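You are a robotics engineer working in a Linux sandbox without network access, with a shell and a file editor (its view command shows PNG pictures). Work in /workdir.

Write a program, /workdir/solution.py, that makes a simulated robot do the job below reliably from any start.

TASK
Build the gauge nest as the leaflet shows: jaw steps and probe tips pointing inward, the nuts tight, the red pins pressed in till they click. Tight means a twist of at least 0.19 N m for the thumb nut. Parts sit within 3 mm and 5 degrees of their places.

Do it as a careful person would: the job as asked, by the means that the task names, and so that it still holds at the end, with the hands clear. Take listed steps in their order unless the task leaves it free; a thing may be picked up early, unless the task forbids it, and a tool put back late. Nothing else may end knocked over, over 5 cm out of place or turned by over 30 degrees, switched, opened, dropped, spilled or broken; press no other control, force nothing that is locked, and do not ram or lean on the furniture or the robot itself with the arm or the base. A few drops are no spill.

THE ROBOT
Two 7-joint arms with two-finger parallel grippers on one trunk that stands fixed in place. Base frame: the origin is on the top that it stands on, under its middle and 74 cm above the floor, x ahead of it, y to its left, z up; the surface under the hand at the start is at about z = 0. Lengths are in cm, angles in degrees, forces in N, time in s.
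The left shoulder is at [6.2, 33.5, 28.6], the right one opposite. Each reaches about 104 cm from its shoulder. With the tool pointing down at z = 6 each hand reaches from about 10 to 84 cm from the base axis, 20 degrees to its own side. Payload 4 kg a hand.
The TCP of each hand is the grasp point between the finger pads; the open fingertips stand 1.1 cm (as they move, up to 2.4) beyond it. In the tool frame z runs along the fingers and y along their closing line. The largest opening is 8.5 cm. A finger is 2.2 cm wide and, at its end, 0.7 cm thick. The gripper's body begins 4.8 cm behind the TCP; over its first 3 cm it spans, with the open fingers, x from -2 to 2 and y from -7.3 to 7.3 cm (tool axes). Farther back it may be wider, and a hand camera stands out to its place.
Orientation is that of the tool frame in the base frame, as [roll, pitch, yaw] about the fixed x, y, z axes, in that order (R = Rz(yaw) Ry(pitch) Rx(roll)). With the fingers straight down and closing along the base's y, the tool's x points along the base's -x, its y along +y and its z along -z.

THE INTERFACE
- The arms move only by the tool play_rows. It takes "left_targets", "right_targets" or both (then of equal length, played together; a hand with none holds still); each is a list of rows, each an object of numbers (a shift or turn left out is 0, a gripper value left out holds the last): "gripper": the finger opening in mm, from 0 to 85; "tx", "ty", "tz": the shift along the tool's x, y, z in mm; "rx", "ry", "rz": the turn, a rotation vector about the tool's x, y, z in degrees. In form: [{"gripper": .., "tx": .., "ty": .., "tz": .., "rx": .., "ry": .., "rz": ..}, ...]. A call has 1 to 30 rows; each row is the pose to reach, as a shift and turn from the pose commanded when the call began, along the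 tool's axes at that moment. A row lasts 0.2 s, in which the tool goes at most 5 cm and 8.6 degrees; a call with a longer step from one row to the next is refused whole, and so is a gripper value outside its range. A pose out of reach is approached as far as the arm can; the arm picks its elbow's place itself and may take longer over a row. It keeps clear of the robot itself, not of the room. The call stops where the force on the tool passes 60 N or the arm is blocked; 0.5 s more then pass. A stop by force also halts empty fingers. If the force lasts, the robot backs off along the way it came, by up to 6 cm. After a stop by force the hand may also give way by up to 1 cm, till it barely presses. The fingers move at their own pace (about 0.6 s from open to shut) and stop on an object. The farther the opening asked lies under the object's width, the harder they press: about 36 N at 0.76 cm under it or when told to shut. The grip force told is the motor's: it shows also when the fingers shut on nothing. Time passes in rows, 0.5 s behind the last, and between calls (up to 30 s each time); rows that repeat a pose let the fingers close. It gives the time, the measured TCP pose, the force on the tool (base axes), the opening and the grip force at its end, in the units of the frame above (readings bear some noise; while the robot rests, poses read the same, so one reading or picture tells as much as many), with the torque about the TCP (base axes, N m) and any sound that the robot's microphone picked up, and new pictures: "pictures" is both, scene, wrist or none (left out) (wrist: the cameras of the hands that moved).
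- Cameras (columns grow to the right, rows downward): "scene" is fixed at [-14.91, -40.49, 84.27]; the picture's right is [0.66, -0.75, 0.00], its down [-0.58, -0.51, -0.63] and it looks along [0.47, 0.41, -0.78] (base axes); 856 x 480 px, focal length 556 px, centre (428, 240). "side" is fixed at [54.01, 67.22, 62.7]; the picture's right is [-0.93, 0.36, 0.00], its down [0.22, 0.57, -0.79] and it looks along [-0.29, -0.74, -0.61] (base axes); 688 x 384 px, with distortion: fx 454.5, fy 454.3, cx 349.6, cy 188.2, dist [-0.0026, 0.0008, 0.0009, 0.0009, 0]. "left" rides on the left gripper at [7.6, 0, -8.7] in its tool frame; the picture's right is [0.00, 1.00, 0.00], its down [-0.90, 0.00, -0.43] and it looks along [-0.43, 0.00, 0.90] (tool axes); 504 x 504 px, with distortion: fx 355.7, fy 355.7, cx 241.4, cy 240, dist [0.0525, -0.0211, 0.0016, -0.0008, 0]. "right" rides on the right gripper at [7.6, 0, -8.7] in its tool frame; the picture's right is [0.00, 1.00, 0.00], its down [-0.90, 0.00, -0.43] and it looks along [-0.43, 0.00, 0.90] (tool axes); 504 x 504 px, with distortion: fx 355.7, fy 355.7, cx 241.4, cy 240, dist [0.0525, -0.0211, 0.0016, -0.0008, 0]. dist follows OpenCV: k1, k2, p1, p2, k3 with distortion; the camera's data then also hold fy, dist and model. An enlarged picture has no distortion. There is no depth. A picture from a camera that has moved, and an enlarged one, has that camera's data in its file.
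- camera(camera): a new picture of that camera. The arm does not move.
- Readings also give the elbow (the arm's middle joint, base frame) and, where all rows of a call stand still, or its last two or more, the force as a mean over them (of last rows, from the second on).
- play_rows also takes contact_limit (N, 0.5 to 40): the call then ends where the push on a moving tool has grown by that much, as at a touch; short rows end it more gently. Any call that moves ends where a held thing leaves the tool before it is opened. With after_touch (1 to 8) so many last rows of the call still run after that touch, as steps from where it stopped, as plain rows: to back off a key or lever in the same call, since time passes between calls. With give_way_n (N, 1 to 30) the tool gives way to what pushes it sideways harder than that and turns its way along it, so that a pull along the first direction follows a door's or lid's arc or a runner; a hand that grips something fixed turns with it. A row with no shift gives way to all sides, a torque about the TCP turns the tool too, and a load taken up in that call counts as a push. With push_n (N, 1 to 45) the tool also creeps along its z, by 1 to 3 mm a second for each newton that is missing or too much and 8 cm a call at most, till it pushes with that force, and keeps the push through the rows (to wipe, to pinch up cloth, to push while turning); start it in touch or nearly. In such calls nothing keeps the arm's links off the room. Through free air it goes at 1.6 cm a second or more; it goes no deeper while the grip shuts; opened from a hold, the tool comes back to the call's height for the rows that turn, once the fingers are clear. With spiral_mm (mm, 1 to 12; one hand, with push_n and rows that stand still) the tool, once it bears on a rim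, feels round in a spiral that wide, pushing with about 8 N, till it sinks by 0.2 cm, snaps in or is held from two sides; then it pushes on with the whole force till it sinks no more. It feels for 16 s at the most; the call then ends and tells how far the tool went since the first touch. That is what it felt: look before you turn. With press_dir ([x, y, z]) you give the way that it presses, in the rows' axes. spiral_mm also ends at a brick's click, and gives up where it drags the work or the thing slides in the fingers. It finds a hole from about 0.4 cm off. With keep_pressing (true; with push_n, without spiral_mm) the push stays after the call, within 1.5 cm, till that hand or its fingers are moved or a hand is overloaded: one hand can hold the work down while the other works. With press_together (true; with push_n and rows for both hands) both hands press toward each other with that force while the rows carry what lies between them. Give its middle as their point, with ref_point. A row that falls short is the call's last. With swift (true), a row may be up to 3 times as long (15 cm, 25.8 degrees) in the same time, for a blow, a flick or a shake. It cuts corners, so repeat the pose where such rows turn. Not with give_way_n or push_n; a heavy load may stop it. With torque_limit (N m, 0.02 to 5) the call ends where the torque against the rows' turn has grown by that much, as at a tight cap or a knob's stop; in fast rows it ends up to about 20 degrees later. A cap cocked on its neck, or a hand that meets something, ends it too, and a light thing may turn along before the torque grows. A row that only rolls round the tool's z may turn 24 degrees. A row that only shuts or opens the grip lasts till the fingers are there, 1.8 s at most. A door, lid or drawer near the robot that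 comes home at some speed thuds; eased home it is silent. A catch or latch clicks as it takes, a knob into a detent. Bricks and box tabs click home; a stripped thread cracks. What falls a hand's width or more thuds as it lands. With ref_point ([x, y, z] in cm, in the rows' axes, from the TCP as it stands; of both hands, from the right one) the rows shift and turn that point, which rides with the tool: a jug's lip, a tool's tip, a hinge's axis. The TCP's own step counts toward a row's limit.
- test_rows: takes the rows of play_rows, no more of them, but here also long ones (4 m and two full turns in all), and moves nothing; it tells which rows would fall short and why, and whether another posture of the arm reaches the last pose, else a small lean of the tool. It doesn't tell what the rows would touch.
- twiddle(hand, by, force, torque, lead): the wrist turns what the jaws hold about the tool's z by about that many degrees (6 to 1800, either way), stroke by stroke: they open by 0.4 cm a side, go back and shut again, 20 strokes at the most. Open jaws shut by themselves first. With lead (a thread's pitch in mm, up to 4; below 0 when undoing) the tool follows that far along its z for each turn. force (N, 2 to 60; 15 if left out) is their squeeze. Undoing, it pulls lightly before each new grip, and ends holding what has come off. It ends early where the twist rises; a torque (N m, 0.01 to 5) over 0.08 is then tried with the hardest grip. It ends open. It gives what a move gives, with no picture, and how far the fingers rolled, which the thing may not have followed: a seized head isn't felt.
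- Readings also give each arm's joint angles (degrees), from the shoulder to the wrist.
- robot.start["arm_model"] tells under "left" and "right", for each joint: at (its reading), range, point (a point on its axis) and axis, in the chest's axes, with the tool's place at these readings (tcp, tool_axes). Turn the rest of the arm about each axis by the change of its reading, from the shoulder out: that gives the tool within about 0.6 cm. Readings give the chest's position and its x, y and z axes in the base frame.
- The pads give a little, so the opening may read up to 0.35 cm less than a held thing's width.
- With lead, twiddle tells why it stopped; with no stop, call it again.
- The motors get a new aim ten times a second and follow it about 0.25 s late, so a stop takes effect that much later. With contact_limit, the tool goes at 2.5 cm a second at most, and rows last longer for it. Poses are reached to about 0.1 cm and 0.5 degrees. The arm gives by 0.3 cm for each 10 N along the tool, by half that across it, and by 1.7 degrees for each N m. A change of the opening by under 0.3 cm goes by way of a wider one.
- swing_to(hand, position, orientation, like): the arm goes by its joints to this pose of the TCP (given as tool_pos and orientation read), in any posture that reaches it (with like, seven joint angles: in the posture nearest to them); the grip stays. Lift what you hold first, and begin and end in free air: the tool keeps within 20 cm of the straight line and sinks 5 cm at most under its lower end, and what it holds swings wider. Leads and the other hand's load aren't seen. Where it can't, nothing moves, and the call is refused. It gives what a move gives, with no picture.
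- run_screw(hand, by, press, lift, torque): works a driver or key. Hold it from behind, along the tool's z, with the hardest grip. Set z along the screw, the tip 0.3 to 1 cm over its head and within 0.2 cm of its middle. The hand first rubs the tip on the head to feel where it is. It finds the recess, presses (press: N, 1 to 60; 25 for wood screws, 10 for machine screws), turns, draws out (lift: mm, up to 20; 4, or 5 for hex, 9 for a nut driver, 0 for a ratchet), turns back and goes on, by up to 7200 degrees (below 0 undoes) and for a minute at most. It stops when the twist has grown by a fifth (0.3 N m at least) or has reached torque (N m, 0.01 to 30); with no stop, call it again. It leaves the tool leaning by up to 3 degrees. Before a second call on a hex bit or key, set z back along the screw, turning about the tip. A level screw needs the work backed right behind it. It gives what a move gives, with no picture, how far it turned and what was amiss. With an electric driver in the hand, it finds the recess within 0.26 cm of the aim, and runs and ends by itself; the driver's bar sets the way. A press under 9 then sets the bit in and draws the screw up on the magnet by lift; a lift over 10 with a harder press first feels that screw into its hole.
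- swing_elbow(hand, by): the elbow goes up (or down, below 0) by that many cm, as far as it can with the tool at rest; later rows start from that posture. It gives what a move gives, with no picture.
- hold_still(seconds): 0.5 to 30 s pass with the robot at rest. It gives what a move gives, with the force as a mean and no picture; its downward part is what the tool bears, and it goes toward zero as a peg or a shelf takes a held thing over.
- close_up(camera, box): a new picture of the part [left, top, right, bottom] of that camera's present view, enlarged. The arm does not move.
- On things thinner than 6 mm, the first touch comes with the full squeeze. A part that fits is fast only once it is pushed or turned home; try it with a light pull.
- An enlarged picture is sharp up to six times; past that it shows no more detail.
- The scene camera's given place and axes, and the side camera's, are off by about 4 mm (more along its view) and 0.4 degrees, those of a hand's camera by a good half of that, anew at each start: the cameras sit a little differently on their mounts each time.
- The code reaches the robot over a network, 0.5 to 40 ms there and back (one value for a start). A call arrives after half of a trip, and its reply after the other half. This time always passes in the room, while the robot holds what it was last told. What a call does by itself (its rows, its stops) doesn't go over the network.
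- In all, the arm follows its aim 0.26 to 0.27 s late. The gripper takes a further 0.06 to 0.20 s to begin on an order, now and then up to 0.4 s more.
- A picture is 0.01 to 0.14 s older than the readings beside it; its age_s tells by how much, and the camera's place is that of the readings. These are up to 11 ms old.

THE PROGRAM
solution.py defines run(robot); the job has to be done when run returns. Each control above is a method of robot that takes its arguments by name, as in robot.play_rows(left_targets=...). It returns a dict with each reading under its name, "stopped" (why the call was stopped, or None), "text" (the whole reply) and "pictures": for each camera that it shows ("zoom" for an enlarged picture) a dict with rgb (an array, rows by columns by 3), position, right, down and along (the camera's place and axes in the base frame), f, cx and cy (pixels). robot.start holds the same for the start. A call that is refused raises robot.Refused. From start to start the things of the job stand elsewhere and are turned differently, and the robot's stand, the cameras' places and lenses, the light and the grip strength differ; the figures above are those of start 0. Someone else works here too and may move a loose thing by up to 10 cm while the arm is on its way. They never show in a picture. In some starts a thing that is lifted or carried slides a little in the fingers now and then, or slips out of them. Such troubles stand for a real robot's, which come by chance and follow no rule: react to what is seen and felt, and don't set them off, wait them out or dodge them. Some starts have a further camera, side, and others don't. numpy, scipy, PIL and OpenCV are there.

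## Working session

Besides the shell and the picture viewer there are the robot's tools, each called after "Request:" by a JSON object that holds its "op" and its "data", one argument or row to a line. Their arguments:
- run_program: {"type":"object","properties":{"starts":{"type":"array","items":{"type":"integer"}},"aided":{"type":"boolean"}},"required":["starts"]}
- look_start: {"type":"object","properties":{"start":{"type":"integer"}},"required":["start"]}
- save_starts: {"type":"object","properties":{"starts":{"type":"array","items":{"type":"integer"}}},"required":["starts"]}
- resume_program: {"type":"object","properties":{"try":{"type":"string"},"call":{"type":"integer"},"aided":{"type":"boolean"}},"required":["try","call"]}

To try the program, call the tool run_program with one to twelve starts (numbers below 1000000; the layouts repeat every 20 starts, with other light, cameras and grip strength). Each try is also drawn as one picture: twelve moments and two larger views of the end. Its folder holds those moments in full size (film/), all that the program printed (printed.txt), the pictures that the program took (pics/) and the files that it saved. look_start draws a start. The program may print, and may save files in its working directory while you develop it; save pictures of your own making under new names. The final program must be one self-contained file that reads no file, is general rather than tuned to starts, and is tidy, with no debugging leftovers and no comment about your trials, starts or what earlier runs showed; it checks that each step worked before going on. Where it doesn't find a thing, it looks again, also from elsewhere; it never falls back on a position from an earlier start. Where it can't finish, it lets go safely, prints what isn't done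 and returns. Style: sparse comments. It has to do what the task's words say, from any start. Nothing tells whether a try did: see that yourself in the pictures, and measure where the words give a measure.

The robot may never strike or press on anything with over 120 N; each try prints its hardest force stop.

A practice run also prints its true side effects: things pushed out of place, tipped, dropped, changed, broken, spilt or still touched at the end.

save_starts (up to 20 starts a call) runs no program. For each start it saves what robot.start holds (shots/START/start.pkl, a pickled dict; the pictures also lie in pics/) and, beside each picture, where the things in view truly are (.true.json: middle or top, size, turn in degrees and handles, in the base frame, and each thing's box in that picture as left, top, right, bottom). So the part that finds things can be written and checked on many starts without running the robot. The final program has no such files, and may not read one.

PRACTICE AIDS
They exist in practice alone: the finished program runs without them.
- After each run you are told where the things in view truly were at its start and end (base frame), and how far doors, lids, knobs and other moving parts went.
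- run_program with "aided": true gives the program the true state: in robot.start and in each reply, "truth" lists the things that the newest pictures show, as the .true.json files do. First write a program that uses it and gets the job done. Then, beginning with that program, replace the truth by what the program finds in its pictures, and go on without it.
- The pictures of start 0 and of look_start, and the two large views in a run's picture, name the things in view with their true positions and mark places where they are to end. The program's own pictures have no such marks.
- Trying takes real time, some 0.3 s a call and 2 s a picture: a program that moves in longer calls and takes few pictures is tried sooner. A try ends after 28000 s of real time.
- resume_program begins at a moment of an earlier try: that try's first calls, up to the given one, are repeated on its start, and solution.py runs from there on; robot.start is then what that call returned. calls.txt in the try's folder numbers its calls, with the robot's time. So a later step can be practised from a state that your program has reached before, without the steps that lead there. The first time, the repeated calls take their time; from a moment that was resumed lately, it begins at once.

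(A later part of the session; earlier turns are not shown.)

```bash
cd /workdir; cat src/f_plan.py
```

```text
# ---------------------------------------------------------------- grasps and places

Grip = collections.namedtuple('Grip', 'point axis width depths cost')
Grasp = collections.namedtuple('Grasp', 'arm tool hover width opening')
Stroke = collections.namedtuple('Stroke', 'arm tool shift on_top')

# Where the pads go, the line on which they close (None: across a round part), and how far the tips pass the point.
GRIPS = dict(
    cone=[Grip((0, 0, 4.6), None, 2.6, (0.8, 0.4, 0.1), 0), Grip((0, 0, 1.5), None, 5.4, (0.9, 0.4), 2)],
    jaw=[Grip((x, 0, z), Y, 1.98, (0.55, 0.85, 0.3, 0.15), along + up)
         for x, along in ((-0.5, 0), (0.3, 0.6), (-1.3, 0.6)) for z, up in ((1.3, 0), (0.9, 1), (0.5, 1.5))]
    + [Grip((0, y, z), X, 4.76, (0.6, 0.25), 2) for y in (0, -0.4, 0.4) for z in (0.7, 0.3)]
    + [Grip((-0.5, y, 0.9), Z, 1.8, (0.5,), 2) for y in (-0.4, 0.4)],
    nut=[Grip((0, 0, 1.2), None, 2.42, (0.8, 0.55, 0.3, 0.05), 0)]
    + [Grip((0, 0, z), None, 2.42, (0.45, 0.25), 2.5) for z in (0.8, 1.55)],
    probe=[Grip((0, 0, z), None, 1.2, (0.55, 0.35, 0.15), cost)
           for z, cost in ((0.9, 0), (0.3, 0.5), (1.6, 0.6), (2.4, 1.5), (-2.6, 2), (-3.4, 3))]
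    + [Grip((0, 0, -1.1), None, 1.67, (0.45, 0.3, 0.15), 1.5)],
    pin=[Grip((0, 0, 2.4), None, 1.49, (0.5, 0.25, 0.05), 0), Grip((0, 0, 1.52), None, 2.2, (0.55, 0.25), 2)])
# How many regrasps part each resting attitude from the usual one.
REGRASPS = dict(cone=[0, 1, 1.5, 2], jaw=[0, 1, 1, 2, 1], nut=[0, 0.6, 1, 2], probe=[0], pin=[0, 1.2, 1, 2])


def lean(T):
    return angle_between(T[:3, 2], -Z)


def spins(kind, hold, T):
    """The poses that put a part where T does, with a round part turned so that the fingers close level."""
    if kind not in ROUND:
        return [T]
    if abs(T[2, 2]) > 0.99:
        return [T @ turn(Z, a) for a in range(0, 360, 15)]
    a = heading(np.cross(Z, T[:3, 2]) @ T[:3, :3]) - heading(hold[1, :3])
    return [T @ turn(Z, a), T @ turn(Z, a + 180)]


def strain(q):
    """Cost of a posture close to a joint limit, with a stretched wrist or across the other arm."""
    return float(ramp(abs(q[5]), 22, 4) * 2 + ramp(abs(q[6]), 120, 160) + ramp(q[3], 130, 141) + ramp(q[3], 45, 22)
                 + ramp(abs(q[5]), 95, 110) + 1.5 * ramp(q[0], 45, 90))


def travel(a, b):
    return float(np.abs(a - b).max()) / 200


def cramp(found):
    return float(sum(1.2 * np.exp(-g.min() / 0.3) + 0.1 * np.exp(-g / 0.3).sum() for g in found))


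class Planner:
    def __init__(self, scene, arms):
        self.scene, self.arms, self.tried = scene, arms, []
        self.mast = Thing('robot', np.eye(4), mast_shape())
        self.fixed = {arm: [self.mast, arm.column, other.column, other.limbs(other.solve(other.home), (8, 8, 11), 4)]
                      for arm, other in (arms, arms[::-1])}

    def obstacles(self, arm, skip):
        return self.fixed[arm] + [t for t in self.scene.things if t is not skip]

    def room(self, arm, q, opening, skip=None, load=np.zeros((0, 3))):
        """The gaps around an arm and its load in a posture."""
        P, slack = arm.envelope(q, opening)
        P, slack = np.vstack([P, load]), np.r_[slack, np.zeros(len(load))]
        found = gaps(P, slack, self.obstacles(arm, skip)) + [(P[:, 2] - slack).min(keepdims=True) - 0.15]
        if self.scene.table is not None:
            low, high = self.scene.table.min(0) - [12, 3], self.scene.table.max(0) + [-2, 3]
            found.append((np.minimum(P[:, :2] - low, high - P[:, :2]).min(1) - slack).min(keepdims=True))
        return found

    def crowding(self, arm, T, opening, skip=None, margin=-0.1):
        """Cost of what comes close to the arm at a tool pose; infinite inside the margin or out of reach."""
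        q = arm.solve(T)
        if q is None:
            return math.inf
        found = self.room(arm, q, opening, skip)
        return math.inf if least(found) < margin else cramp(found) + 4 * (least(found) < 0.05)

    def clear_way(self, arm, a, b, margin):
        """Whether an arm keeps the margin between two postures, or what it has of it at their ends."""
        def clearance(q):
            load = apply(arm.forward(q)[2] @ arm.hold, arm.held.shape.points[::3]) if arm.held else np.zeros((0, 3))
            return least(self.room(arm, q, arm.opening, arm.held, load))

        postures = np.linspace(a, b, 3 + int(np.abs(a - b).max() / 3))
        first, last = clearance(a) - 0.25, clearance(b) - 0.25
        return last > -0.25 and all(clearance(q) > min(margin, first + 6 * travel(a, q), last + 6 * travel(q, b))
                                    for q in postures[1:-1])

    def exits(self, arm, T, q, margin):
        """Clear ways from a pose to more open ones: up, in toward the shoulder or aside, and then upright."""
        yield [], q
        inward, upright = heading(arm.shoulder - T[:3, 3]), align(T[:3, 2], -Z) @ T[:3, :3]
        shifts = [polar(r, inward, up) for r, up in ((0, 3), (0, 7), (0, 12), (0, 20), (8, 7), (16, 14), (26, 22))]
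        for shift in shifts + [polar(10, inward + a, 12) for a in (60, -60, 120, -120, 180)]:
            for R in (T[:3, :3], upright) if shift[2] > 10 and lean(T) > 20 else (T[:3, :3],):
                poses = [shifted(T, 3 * Z)] * bool(shift[:2].any()) + [pose(T[:3, 3] + shift, R)]
                qs = [q] + [arm.solve(P) for P in poses]
                if all(b is not None for b in qs) and all(self.clear_way(arm, *ab, margin) for ab in zip(qs, qs[1:])):
                    yield poses, qs[-1]

    def route(self, arm, T):
        """The poses through which an arm swings to T without a touch, or None."""
        q = arm.solve(T)
        for margin in (0.8, 0.2) if q is not None else ():
            if self.clear_way(arm, arm.joints, q, margin):
                return [T]
            starts, ends = list(self.exits(arm, arm.aim, arm.joints, margin)), list(self.exits(arm, T, q, margin))
            ways = [(travel(arm.joints, a) + travel(a, b) + travel(b, q) + 0.1 * len(out + back), a, b, out + back[::-1])
                    for out, a in starts for back, b in ends]
            for _, a, b, way in sorted(ways, key=lambda w: w[0]):
                if self.clear_way(arm, a, b, margin):
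                    return way + [T]
        return None

    def vantage(self, arm, point, distance, rolls=range(-150, 151, 30), tilts=(12, 0, 24, -12, 36, -24)):
        """The handiest tool pose from which the camera looks at a point, or None."""
        found = []
        for roll in rolls:
            for k, tilt in enumerate(tilts):
                T = arm.facing(point, roll, tilt)
                T = shifted(T, -T[:3, :3] @ (LENS + distance * SIGHT))
                q = arm.solve(T)
                if q is not None:
                    found.append((0.2 * k + strain(q) + travel(q, arm.joints) + self.shunned(T), T))
        found.sort(key=lambda f: f[0])
        return next((T for _, T in found if self.crowding(arm, T, 8.5, margin=1.4) < math.inf), None)

    def shunned(self, tool):
        return 2.0 * sum(norm(tool[:3, 3] - T[:3, 3]) < 2.5 and close(tool, T, 2.5, 20) for T in self.tried) ** 1.5

    def spots(self, arm, part):
        """A few free places on the table that this arm reaches well, each with a cost."""
        P = np.stack(np.meshgrid(np.arange(10, 60, 2.0), np.arange(-45, 50, 2.0), [0.0]), -1).reshape(-1, 3)
        P = P[self.scene.on_table(P, 10)]
        taken = np.vstack([apply(t.T, t.shape.points[::2])[:, :2] for t in self.scene.things if t is not part])
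        posts = np.array([[0, 0]] + [a.shoulder[:2] for a in self.arms])
        room = np.minimum(cKDTree(taken).query(P[:, :2])[0] - max(1, part.size - 1.4), cKDTree(posts).query(P[:, :2])[0] - 14)
        worth = np.minimum(room, 6) - 0.03 * np.linalg.norm(P - part.middle, axis=1)
        worth -= 9 * (np.linalg.norm(P - self.scene.plate.T[:3, 3], axis=1) < PLATE_RADIUS + 4)
        worth -= 9 * (apply(inv(self.scene.leaflet.T), P)[:, 1] > -3)
        worth -= 0.4 * np.maximum(abs(np.linalg.norm((P - arm.shoulder)[:, :2], axis=1) - 44) - 16, 0)
        chosen = []
        for i in np.argsort(-worth):
            if len(chosen) < 4 and room[i] > 2.5 and all(norm(P[i] - p) > 10 for p, _ in chosen):
                chosen.append((P[i], 0.5 * (worth.max() - worth[i])))
        return chosen

    def awkwardness(self, part, T):
        """Cost of taking a part that lies at T with the hand slanted so that it can then be stood upright."""
        if part.kind == 'probe' or abs(T[2, 2]) > 0.99:
            return 0.0
        z, y, costs = -unit(Z + T[:3, 2]), unit(np.cross(Z, T[:3, 2])), [12]
        for arm, k in itertools.product(self.arms, (1, -1)):
            tool = pose(apply(T, part.centre) - 2.2 * z + 0.5 * Z, np.c_[np.cross(k * y, z), k * y, z])
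            cost = self.crowding(arm, tool, 2 * part.size + 1.5, part, 0.05)
            if cost < math.inf and self.crowding(arm, shifted(tool, 6 * Z - 6 * z), 8.5, part, 1.0) < math.inf:
                costs.append(cost + strain(arm.solve(tool)))
        return min(costs)

    def goals(self, arm, part, seats):
        """Where a part may go, as (cost, pose, seat): its free seats, or else the table."""
        out = []
        for seat in seats:
            T = arm.nest @ seat_pose(seat)
            if least(gaps(apply(T, part.shape.points), 0, [t for t in self.scene.loose() if t is not part])) > 0.1:
                out.append((0.0, T, seat))
        regrasps = REGRASPS[part.kind][rest_of(part.kind, part.T)[0]]
        for spot, cost in self.spots(arm, part):
            for up, steps in zip(RESTS[part.kind], REGRASPS[part.kind]):
                idle = (3 * part.moves + 24 * (steps > 0)) * (steps == regrasps)
                for yaw in range(0, 360, 360 if part.kind in ROUND and abs(up[2]) > 0.99 else 30):
                    if steps <= regrasps:
                        T = resting(part.kind, rot(Z, yaw) @ align(up, Z), spot, 0)
                        out.append(((6 + idle) * bool(seats) + 5 * steps + cost + self.awkwardness(part, T), T, None))
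        return out

    def placement(self, arm, part, hold, width, goals, start=None, bound=math.inf):
        """The cheapest (cost, part pose, seat) among the goals for a part held so."""
        found, best = [], (bound, None, None)
        hand = hand_shape(round(width + 0.5, 1)).points
        for cost, goal, seat in goals:
            for T in spins(part.kind, hold, goal) if cost < bound else ():
                tool = T @ inv(hold)
                if tool[2, 2] > -0.45:
                    continue
                drop = 0 if seat else max(0, 0.3 - (hand @ tool[2, :3]).min() - tool[2, 3])
                q = arm.solve(shifted(tool, drop * Z)) if drop <= 0.7 else None
                if q is not None and not (drop and part.kind == 'pin'):
                    extra = (lean(tool) / (25 if seat else 45)) ** 2 + 4 * drop + strain(q) + self.shunned(tool)
                    found.append((cost + extra + (0 if start is None else travel(q, start)), shifted(T, drop * Z), seat))
        for cost, T, seat in sorted(found, key=lambda f: f[0]):
            if cost >= best[0]:
                break
            tool = T @ inv(hold)
            cost += self.crowding(arm, tool, width + 0.5, part, -0.03)
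            if cost < best[0] and self.crowding(arm, shifted(tool, 6 * Z), width + 0.5, part, 0.5) < math.inf:
                best = cost, T, seat
        return best

    @staticmethod
    def approaches(part):
        """All ways to set the pads on a part, as (cost, tool pose, width)."""
        R = part.T[:3, :3]
        for grip in GRIPS[part.kind]:
            if grip.axis is None:
                level = heading(np.cross(Z, R[:, 2]) @ R)
                lines = [R @ polar(1, level + a) for a in range(0, 360, 15)]
            else:
                lines = [R @ grip.axis, -R @ grip.axis]
            point = apply(part.T, grip.point)
            for y in (y for y in lines if abs(y[2]) < 0.72):
                for tilt in (0, 12, -12, 24, -24, 35, -35, 45, -45, 56, -56):
                    z = rot(y, tilt) @ unit(y * y[2] - Z)
                    x = np.cross(y, z)
                    for k, depth in enumerate(grip.depths):
                        for off in (0, -0.5, 0.5)[:1 if part.kind == 'probe' else 3]:
                            cost = grip.cost + 0.25 * k + 1.5 * (depth < 0.2) + 2 * abs(off) + 3 * abs(y[2])
                            p = point + off * x - z * (fingertip(grip.width) - depth)
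                            yield cost + (tilt / 35) ** 2, pose(p, np.c_[x, y, z]), grip.width

    def hover(self, arm, tool, opening, part):
        """A pose from which the camera sees the part and the hand has a clear run down to it, or None."""
        low = shifted(tool, 2.3 * Z)
        for up, back in ((6, 6), (8, 2), (3, 8), (7, 0)):
            T = shifted(tool, up * Z - back * tool[:3, 2])
            if self.crowding(arm, T, 8.5, margin=0.6) < math.inf and all(
                    self.crowding(arm, P, opening, part, 0.0) < math.inf for P in (low, (low + T) / 2)):
                return T
        return None

    def grasp(self, part, seats, arms):
        """The best way to take a part, judged together with putting it where it has to go."""
        goals = {arm: self.goals(arm, part, seats) for arm in arms}
        onward, best = {}, (65.0, None)
        for base, tool, width in sorted(self.approaches(part), key=lambda a: a[0]):
            if base + min(min(onward.values(), default=0), 3) >= best[0]:
                break
            hand = apply(tool, hand_shape(round(width + 0.16, 2)).points)
            if hand[:, 2].min() < 0.12 or least(gaps(hand, 0, [part])) < 0.05:
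                continue
            hold = inv(tool) @ part.T
            for arm in arms:
                q, key = arm.solve(tool), (arm, *np.rint(8 * hold[:3, 2 if part.kind in ROUND else 0:]).ravel())
                if q is None:
                    continue
                cost = base + strain(q) + travel(q, arm.joints) + self.shunned(tool)
                if cost + onward.get(key, 0) >= best[0] or self.crowding(arm, tool, width + 0.16, part) == math.inf:
                    continue
                near, opening = min((self.crowding(arm, tool, width + extra, part) + dear, width + extra)
                                    for extra, dear in ((1.5, 0), (0.9, 0.4), (0.5, 1.2)))
                if cost + near < best[0] and key not in onward:
                    onward[key] = self.placement(arm, part, hold, width, goals[arm], bound=best[0])[0]
                cost += near + onward.get(key, math.inf)
                hover = self.hover(arm, tool, opening, part) if cost < best[0] else None
                if hover is not None:
                    best = cost, Grasp(arm, tool, hover, width, opening)
        return best[1]

    @staticmethod
    def strokes(part, way, length):
        """The ways to move a part along with shut fingers, from behind or from on top, each with a cost."""
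        side, P = np.cross(Z, way), apply(part.T, part.shape.skin) - part.middle
        for flip, tilt in itertools.product((1, -1), (0, 10, 25, -25)):
            R = rot(side, tilt) @ np.c_[flip * way, -flip * side, -Z]
            centred = pose(part.middle - fingertip(0) * R[:, 2], R)
            for off, depth in itertools.product((0, 0.5, -0.5), (0.45, 0.15)):
                behind = 1.5 + 0.5 * (tilt < 0) - (P[abs(P @ side - off) < 1.5] @ way).min()
                tool = shifted(centred, off * side - behind * way + (0.45 * (tilt != 0) - depth) * Z)
                yield abs(off) + abs(tilt) / 25 - depth, tool, (length + 0.4) * way, False
            for off in (0, 1, -1) if tilt in (0, 10) else ():
                top = P[abs(P @ side - off) < 0.8, 2].max()
                cost = 3 + abs(off) / 2 + tilt / 25 + 4 * abs(way @ part.T[:3, 2])
                yield cost, shifted(centred, off * side + top * Z), 2.2 * way, True

    def shove(self, part):
        """The stroke that best takes a part into the open, or None."""
        P, found = apply(part.T, part.shape.points), []
        others = [self.mast] + [a.column for a in self.arms] + [t for t in self.scene.things if t is not part]
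        upper, now = P[P[:, 2] > part.middle[2]], min(least(gaps(P, 0, others)), 0)
        for angle, length in itertools.product(range(0, 360, 15), (5, 3)):
            way = polar(1, angle)
            if self.scene.on_table(part.middle + length * way, 6) and all(
                    least(gaps(P + s * way + 0.1 * Z, 0, others)) > now - 0.1 for s in np.arange(0.5, length, 0.5)):
                worth = cramp([g - 1 for g in gaps(upper + length * way, 0, others)]) / 5 - 0.1 * length
                found += [(worth + cost, *stroke) for cost, *stroke in self.strokes(part, way, length)]
        best = 20.0, None
        for cost, tool, shift, on_top in sorted(found, key=lambda f: f[0]):
            for arm in self.arms:
                total = cost + 2 * self.shunned(tool)
                for step in (0, shift, shift / 2, 6 * Z, shift + 6 * Z):
                    total += self.crowding(arm, shifted(tool, step), 0, part, 0.0) / 3 if total < best[0] else 0
                if total < best[0]:
                    best = total, Stroke(arm, tool, shift, on_top)
        return best[1]
```

```bash
cd /workdir; cat src/g_job.py
```

```text
# ---------------------------------------------------------------- the job

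# Twists in N m for the first and for later tries, in case the pads skid on the nut.
NUT_TORQUES = (0.28, 0.25, 0.23)
THREAD_LEAD, PIN_FORCE = 1.0, 22
MOST_STEPS, MOST_FAILURES = 130, 40
# Tool position, roll and tilt of the first look round.
SURVEY = dict(left=[((36, 42, 30), 0, 10), ((34, 12, 30), -60, 10), ((22, 4, 28), 0, 5)],
              right=[((40, -16, 32), 0, 15), ((24, -8, 28), 0, -8), ((34, -34, 30), 20, 0)])


class Cell:
    def __init__(self, robot):
        self.link = Link(robot)
        self.arms = self.left, self.right = Arm(self.link, 'left'), Arm(self.link, 'right')
        self.scene = Scene()
        self.planner = Planner(self.scene, self.arms)
        self.stage, self.doubts, self.failures = None, [], 0

    # ------------------------------------------------------------ moving and looking

    def go(self, arm, T):
        """Takes an arm through free air to a pose, with the other arm out of the way."""
        other = self.arms[arm is self.left]
        if T is not arm.home and not other.parked:
            self.go(other, other.home)
        way = self.planner.route(arm, T)
        if way is None:
            self.planner.tried.append(T)
            raise Trouble(f'no free way for the {arm.name} arm')
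        for P in way:
            arm.swing(P)

    def look(self, arm, point=None, radius=0.0):
        """The whole view of a hand's camera, or an enlarged part of it around a point."""
        box = [0, 0, 504, 504]
        if point is not None:
            q = apply(inv(arm.tool), point) - LENS
            depth = max(q @ SIGHT, 5)
            half = np.clip(355.7 * radius / depth, 50, 252)
            uv = [241.4, 240] + 355.7 * np.array([q[1], q @ np.cross(SIGHT, Y)]) / depth
            u, v = np.clip(uv, half, 504 - half)
            box = [float(b) for b in (u - half, v - half, u + half, v + half)]
        picture = self.link.call('close_up', camera=arm.name, box=box)['pictures']['zoom']
        view = View(picture, arm, [self.planner.mast] + self.left.body() + self.right.body())
        view.render(self.scene.things)
        return view

    def look_at(self, arm, part):
        return self.look(arm, part.middle, part.size + 1.3)

    def visit(self, point, distance):
        """Points a camera at a place, from a side not used there before. Returns its arm."""
        for arm in sorted(self.arms, key=lambda a: 15 * a.parked + abs(norm((point - a.shoulder)[:2]) - 40)):
            T = self.planner.vantage(arm, point, distance)
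            if T is not None:
                self.go(arm, T)
                self.planner.tried.append(T)
                if arm.opening < 8:
                    arm.fingers(8.5)
                return arm
        raise Trouble('a place cannot be looked at')

    def survey(self):
        views = []
        for arm in self.arms[::-1]:
            arm.line(shifted(arm.aim, [min(0, 42 - arm.aim[0, 3]), 0, max(0, 31 - arm.aim[2, 3])]))
        with contextlib.suppress(Trouble):
            self.go(self.right, self.right.home)
        if not self.right.parked:
            self.go(self.left, self.left.home)
        for arm in self.arms:
            for p, roll, tilt in SURVEY[arm.name]:
                with contextlib.suppress(Trouble):
                    self.go(arm, arm.facing(p + self.failures % 4 * Z, roll + self.failures % 3 * 10, tilt))
                    views.append(self.look(arm))
        if not self.scene.lay_out(views):
            raise Trouble('the base plate is not in sight')
        for arm in self.arms[::-1]:
            views += self.calibrate(arm, [v for v in views if v.arm is arm])
        self.scene.place_leaflet(views)
        for view in views:
            self.scene.update(view)
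        self.stage = PARTS[0]

    def calibrate(self, arm, earlier):
        """Fits the plate's pose and the camera's true mount to views of the plate from all sides."""
        plate, views, arm.mount = self.scene.plate, [], np.eye(4)
        for roll, distance in ((-125, 21), (-45, 27), (35, 21), (125, 25)):
            T = self.planner.vantage(arm, plate.T[:3, 3], distance + self.failures % 4, (roll, roll - 20, roll + 20))
            if T is not None:
                with contextlib.suppress(Trouble):
                    self.go(arm, T)
                    views.append(self.look(arm))
        for spans in ((0.8, 0.6, 0.4, 0.3), (0.2, 0.15, 0.1, 0.1)):
            for view in earlier + views:
                view.render(self.scene.things)
            plate.T = fit(plate, plate.T, earlier + views, (1, 1, 0.005, 0.02, 0.02, 3), spans, arm=arm)
        if len(views) < 2 or np.median([v.judge(plate, plate.T)[1] for v in views]) < GOOD:
            raise Trouble(f'the {arm.name} camera does not make out the plate')
        arm.nest = plate.T
        return views

    def search(self, kind, points):
        """Looks at the points in turn until one more part of the kind shows."""
        known = len(self.scene.of_kind(kind))
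        for point in points:
            with contextlib.suppress(Trouble):
                view = self.look(self.visit(point * [1, 1, 0], 26))
                if kind == self.stage:
                    self.scene.adopt(view, kind)
                self.scene.update(view, kind)
            if len(self.scene.of_kind(kind)) > known:
                return True
        return False

    def comb(self, kind):
        """Searches the whole table, nearest to the last sighting first."""
        plate = self.scene.plate.middle
        start = self.scene.last_seen.get(kind, plate)
        grid = [np.array([x, y, 0.0]) for x in (8, 24, 40, 56) for y in range(-54, 60, 18)] + [plate, plate]
        grid = sorted((p for p in grid if self.scene.on_table(p, 2)), key=lambda p: norm(p - start))
        if not self.search(kind, [start, start] + grid):
            self.failures += MOST_FAILURES // 4
            raise Trouble(f'no loose {kind} is to be seen')

    def inspect(self, arm, part):
        """Takes a wide and a close look at a loose part. False if it is not lying there after all."""
        self.scene.update(self.look(arm))
        if part not in self.scene.things:
            return False
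        view = self.look_at(arm, part)
        if part.kind == self.stage:
            self.scene.adopt(view, part.kind)
        return part in self.scene.things and self.scene.examine(part, view)

    # ------------------------------------------------------------ taking a part

    def approach(self, part, seats, grasp):
        """Brings a hand over the part and measures it there. None if that changed the plan."""
        for _ in range(3):
            arm, tool = grasp.arm, grasp.tool
            try:
                self.go(arm, grasp.hover)
            except Trouble:
                self.planner.tried.append(tool)
                raise
            if arm.opening < 5:
                arm.fingers(6)
            if not self.inspect(arm, part):
                return None
            grasp = self.planner.grasp(part, seats, [arm])
            if grasp is None or close(grasp.tool, tool, 2.5, 35):
                return grasp
        return None

    def pick(self, part, grasp):
        """Takes up a part. False if it has moved away meanwhile."""
        arm, tool, before = grasp.arm, grasp.tool, part.T
        arm.fingers(grasp.opening)
        there = arm.line(shifted(tool, 2.3 * Z))
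        if there and (self.scene.follow(part, self.look_at(arm, part)) is False
                      or norm(part.middle - apply(before, part.centre)) > 0.8):
            arm.rise(6)
            return False
        tool = nearest(part.kind, part.T, before) @ inv(before) @ tool
        if there:
            arm.line(tool, 0.5, contact_limit=6)
        hold = inv(tool) @ part.T
        hold[[0, 2], 3] = (inv(arm.tool) @ part.T)[[0, 2], 3]
        if norm(arm.tool[:3, 3] - tool[:3, 3]) < 0.3:
            arm.fingers(0)
            if -0.4 < arm.opening - grasp.width < 0.25:
                self.scene.things.remove(part)
                arm.held, arm.hold, arm.width = part, hold, grasp.width
                if arm.line(shifted(arm.aim, 1.5 * Z), 0.5, contact_limit=14):
                    return arm.rise(5.5)
                arm.held = None
                self.scene.things.append(part)
            arm.fingers(grasp.opening)
        self.planner.tried.append(tool)
        arm.rise(7)
        raise Trouble(f'the {part.kind} could not be taken')

    def measure_hold(self, arm):
        """Sees how the part sits between the pads. False if it cannot be made out."""
        part, tool = arm.held, arm.tool
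        expected = tool @ arm.hold
        view = self.look(arm, apply(expected, part.centre), part.size + 1.5)
        T = in_hand(part, view, tool @ pose([0, 0, fingertip(arm.width) - 0.5]), expected)
        part.score = view.judge(part, T)[1]
        if part.score > GOOD:
            arm.hold = inv(tool) @ T
        return part.score > GOOD

    def free(self, part, seats):
        """Makes room round a part that cannot be taken: moves a neighbour away or pushes the part into the open."""
        if not self.inspect(self.visit(part.middle, 22), part):
            return
        if part.setbacks < 3 and self.planner.grasp(part, seats, self.arms):
            return
        P = apply(part.T, part.shape.points)
        for other in self.scene.loose():
            if other is not part and other.setbacks < 2 and least(gaps(P, 1.5, [other])) < 1.0:
                grasp = self.planner.grasp(other, [], self.arms)
                if grasp:
                    other.setbacks += 1
                    return self.move(other, [], grasp)
        stroke = self.planner.shove(part)
        if stroke is None:
            raise Trouble(f'no way to take the {part.kind}')
        self.slide(part, *stroke)

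    def slide(self, part, arm, tool, shift, on_top):
        """Moves a part over the table with the shut fingers, and finds it again."""
        self.planner.tried.append(tool)
        self.go(arm, shifted(tool, 6 * Z))
        arm.fingers(0)
        if on_top:
            arm.line(shifted(tool, -0.2 * Z), 0.25, contact_limit=2)
            arm.push(3, 12, shift)
        elif arm.line(tool, 0.5, contact_limit=5):
            arm.line(shifted(tool, shift), 0.4, contact_limit=6)
            arm.line(shifted(arm.aim, -0.3 * unit(shift)))
        part.T, part.views = shifted(part.T, (arm.tool[:3, 3] - tool[:3, 3]) * [1, 1, 0] / (1 + on_top)), []
        arm.rise(1.5, 0.3)
        arm.rise(6)
        self.scene.update(self.look(self.visit(part.middle, 24)))

    # ------------------------------------------------------------ putting a part down

    def deliver(self, arm, seats):
        """Puts the held part into a seat, or down on the table if that cannot be done from this grip."""
        part, misses = arm.held, 0
        for attempt in range(8):
            goals = self.planner.goals(arm, part, seats if attempt < 5 else [])
            _, goal, seat = self.planner.placement(arm, part, arm.hold, arm.width, goals, arm.joints)
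            if goal is None:
                break
            planned = goal @ inv(arm.hold)
            try:
                self.go(arm, shifted(planned, (ENTRY[part.kind] + 1.2 if seat else 3.0) * Z))
            except Trouble:
                if arm.opening < arm.width - 0.6:
                    raise
                self.planner.tried.append(planned)
                continue
            seen = self.measure_hold(arm)
            goal = nearest(part.kind, goal, arm.tool @ arm.hold)
            tool = goal @ inv(arm.hold)
            if seat and not seen:
                self.planner.tried.append(planned)
            elif close(tool, planned, 1.5, 12) and self.planner.crowding(arm, tool, arm.width, part, -0.15) < math.inf:
                if self.insert(arm, tool, seat, misses > 0) if seat else self.set_down(arm, tool):
                    return self.release(arm, goal, seat)
                misses += 1
                if misses == 3:
                    self.doubts.append((part.kind, [goal[:3, 3]]))
        raise Trouble(f'no place for the {part.kind}')

    def set_down(self, arm, tool):
        self.planner.tried.append(tool)
        arm.held.moves += 1
        arm.line(shifted(tool, 0.5 * Z), 0.5, contact_limit=4)
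        if norm(arm.tool[:3, 3] - tool[:3, 3]) > 0.8:
            arm.rise(4)
            return False
        arm.line(shifted(tool, -0.12 * Z), 0.06, contact_limit=2)
        return True

    def insert(self, arm, tool, seat, feel):
        """Lowers the held part into its seat, if asked feeling round for it. True if it went in."""
        entry, settled = ENTRY[seat.kind], SETTLED[seat.kind]

        def height():
            return arm.tool[2, 3] - tool[2, 3]

        def lower(to, step, force):
            return arm.line(shifted(arm.aim, (tool[2, 3] + to - arm.aim[2, 3]) * Z), step, contact_limit=force)

        above = shifted(tool, (entry + 0.25) * Z)
        arm.line(above)
        miss = (above[:3, 3] - arm.tool[:3, 3]) * [1, 1, 0]
        if norm(miss) > 0.1:
            arm.line(shifted(arm.aim, 0.4 * miss))
        if lower(entry - 0.35, 0.1, 4):
            lower(settled - 0.5, 0.16, 6)
        if height() > settled and feel:
            arm.push(8, 2, spiral_mm=3)
            if settled < height() < entry - 0.3:
                lower(settled - 0.5, 0.16, 6)
        if height() < settled:
            return True
        arm.line(shifted(arm.aim, (entry + 1.0 - height()) * Z), 0.6)
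        return False

    def release(self, arm, goal, seat):
        part, self.link.clicked = arm.held, False
        if seat and part.kind == 'pin':
            arm.push(PIN_FORCE)
        arm.held = None
        part.T, part.views, part.seat, part.setbacks = goal, [], seat, 0
        part.fast = self.link.clicked if part.kind == 'pin' else part.kind != 'nut'
        self.scene.things.append(part)
        arm.fingers(arm.width + 0.6)
        arm.rise(2, 0.7)
        arm.rise(6)
        if seat:
            self.confirm(arm, part)

    def move(self, part, seats, grasp):
        grasp = self.approach(part, seats, grasp)
        if grasp and self.pick(part, grasp):
            self.deliver(grasp.arm, seats)

    # ------------------------------------------------------------ making parts fast

    def over(self, part, height, opening, sweep=0):
        """Brings an upright hand over a seated part, clear for a roll of sweep degrees either way.

        Returns the arm and the pose at which its fingertips are at the height above the part's seat.
        """
        found = []
        for arm, roll in itertools.product(self.arms, range(-150, 151, 15)):
            T = arm.facing(apply(arm.nest @ seat_pose(part.seat), (height + fingertip(opening)) * Z), roll, 0)
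            poses = [T @ turn(Z, r) for r in range(-sweep, sweep + 1, 20)] + [shifted(T, 4 * Z)]
            cost = np.mean([self.planner.crowding(arm, P, opening, part) for P in poses])
            if cost < math.inf:
                cost += np.mean([strain(arm.solve(P)) for P in poses]) + travel(arm.solve(T), arm.joints)
                found.append((cost + self.planner.shunned(T), arm, T))
        if not found:
            raise Trouble(f'no room over the {part.kind}')
        _, arm, T = min(found, key=lambda f: f[0])
        self.planner.tried.append(T)
        self.go(arm, shifted(T, 4 * Z))
        arm.fingers(opening)
        return arm, T

    def tighten(self, nut):
        """Runs a nut down its stud until the twist reaches the set torque."""
        arm, T = self.over(nut, 1.2, 3.6, 80)
        if arm.line(T, 0.5, contact_limit=8):
            for force in (15, 15, 15, 30):
                reply = self.link.call('twiddle', hand=arm.name, by=1800, force=force, lead=THREAD_LEAD,
                                       torque=NUT_TORQUES[nut.setbacks - 1])
                nut.fast = 'rose to the torque' in arm.moved(reply, None)['text']
                if nut.fast:
                    break
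        return arm

    def press(self, pin):
        """Presses a pin with the shut fingertips until it clicks or is seen to be down."""
        arm, T = self.over(pin, 3.0, 0)
        self.link.clicked = False
        arm.line(T, 0.3, contact_limit=5)
        arm.push(PIN_FORCE + 8)
        pin.fast = self.link.clicked or arm.tool[2, 3] < T[2, 3] + 0.08
        return arm

    def fasten(self, part):
        part.setbacks += 1
        if part.setbacks > 3:
            raise Defeat(f'the {part.kind} does not come fast')
        arm = self.tighten(part) if part.kind == 'nut' else self.press(part)
        arm.rise(2, 0.7)
        arm.rise(6)
        self.confirm(arm, part)

    def confirm(self, arm, part):
        """Checks by eye, if need be from a second side, that a part sits in its seat."""
        views = []
        for _ in range(2):
            arm = self.visit(part.middle, 20) if views else arm
            views.append(self.look_at(arm, part))
            height = self.scene.height_in_seat(part, arm.nest, views)
            if height is not None and height < (0.25 if part.fast else SETTLED[part.kind] + 0.2):
                return
        if height is not None and part.kind in ('nut', 'pin'):
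            part.fast = False
        else:
            part.seat, part.fast = None, False
            self.scene.examine(part, views[-1])
        raise Trouble(f'the {part.kind} is not down in its seat')

    def verify(self):
        """Looks over the nest, and closer at any part that does not show well. Jaws are left out once under nuts."""
        arm = self.visit(self.scene.plate.middle, 24)
        view = self.look(arm, self.scene.plate.middle, PLATE_RADIUS + 1)
        for part in [t for t in self.scene.things if t.seat and (t.kind != 'jaw' or self.stage == 'jaw')]:
            height = self.scene.height_in_seat(part, arm.nest, [view])
            if height is None or height > 0.25:
                self.confirm(self.visit(part.middle, 20), part)

    # ------------------------------------------------------------ the order of work

    def undone(self):
        done = [t.seat for t in self.scene.things if t.fast]
        return [seat for seat in SEATS if seat not in done]

    def in_the_way(self, part):
        seats = [Thing(s.kind, self.scene.plate.T @ seat_pose(s)) for s in self.scene.open_seats()]
        return least(gaps(apply(part.T, part.shape.points), 1.0, seats)) < 1.0

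    def advance(self):
        """Moves one part out of the way of the work or toward its seat."""
        seats = [seat for seat in self.undone() if seat.kind == self.stage]
        if not self.scene.loose(self.stage):
            return self.comb(self.stage)
        blocking = [t for t in self.scene.loose() if self.in_the_way(t)]
        busy = min(self.arms, key=lambda a: a.parked)
        part = min(blocking + self.scene.loose(self.stage), key=lambda t: 30 * t.setbacks - 100 * (t in blocking)
                   - 50 * (t.kind != self.stage) - 20 * t.score + norm(t.middle - busy.shoulder) / 3)
        seats = seats if part.kind == self.stage else []
        part.setbacks += 1
        grasp = part.setbacks % 4 and self.planner.grasp(part, seats, self.arms)
        if grasp:
            self.move(part, seats, grasp)
        else:
            self.free(part, seats)

    def step(self):
        """Does what is due next. True when nothing is left."""
        unfastened = [t for t in self.scene.things if t.seat and not t.fast]
        due = next((seat.kind for seat in self.undone()), 'done')
        if self.stage is None:
            self.survey()
        elif self.doubts:
            self.search(*self.doubts.pop())
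        elif unfastened:
            self.fasten(unfastened[0])
        elif due != self.stage:
            self.verify()
            self.stage = due
        else:
            self.advance()
        return self.stage == 'done'

    def let_go(self):
        """Sets down whatever the hands still hold and lifts them clear."""
        for arm in self.arms:
            if arm.held:
                kind, site, arm.held = arm.held.kind, arm.tool[:3, 3], None
                self.scene.last_seen[kind] = site
                self.doubts.append((kind, [site, site, self.scene.plate.middle]))
                if arm.opening > arm.width - 0.4:
                    arm.line(shifted(arm.aim, -min(arm.aim[2, 3], 15) * Z), 0.5, contact_limit=4)
                arm.fingers(arm.opening + 0.8)
            if arm.aim[2, 3] < 11:
                arm.rise(11 - arm.aim[2, 3])

    def build(self):
        for _ in range(MOST_STEPS):
            try:
                self.let_go()
                if self.step():
                    return
            except Trouble as trouble:
                print(f'Trying again: {trouble}')
                self.failures += 1
            if self.failures >= MOST_FAILURES:
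                break
        raise Defeat('too many steps went wrong')

    def withdraw(self):
        self.let_go()
        for arm in sorted(self.arms, key=lambda a: a.parked):
            if not arm.parked:
                self.go(arm, arm.home)


def run(robot):
    cell = Cell(robot)
    try:
        cell.build()
    except Defeat as reason:
        print(f'Stopped: {reason}')
    with contextlib.suppress(Trouble):
        cell.withdraw()
    undone = ', '.join(f'{seat.kind} {seat.index + 1}' for seat in cell.undone())
    print(f'Not done: {undone}' if undone else 'The gauge nest is built.')
```

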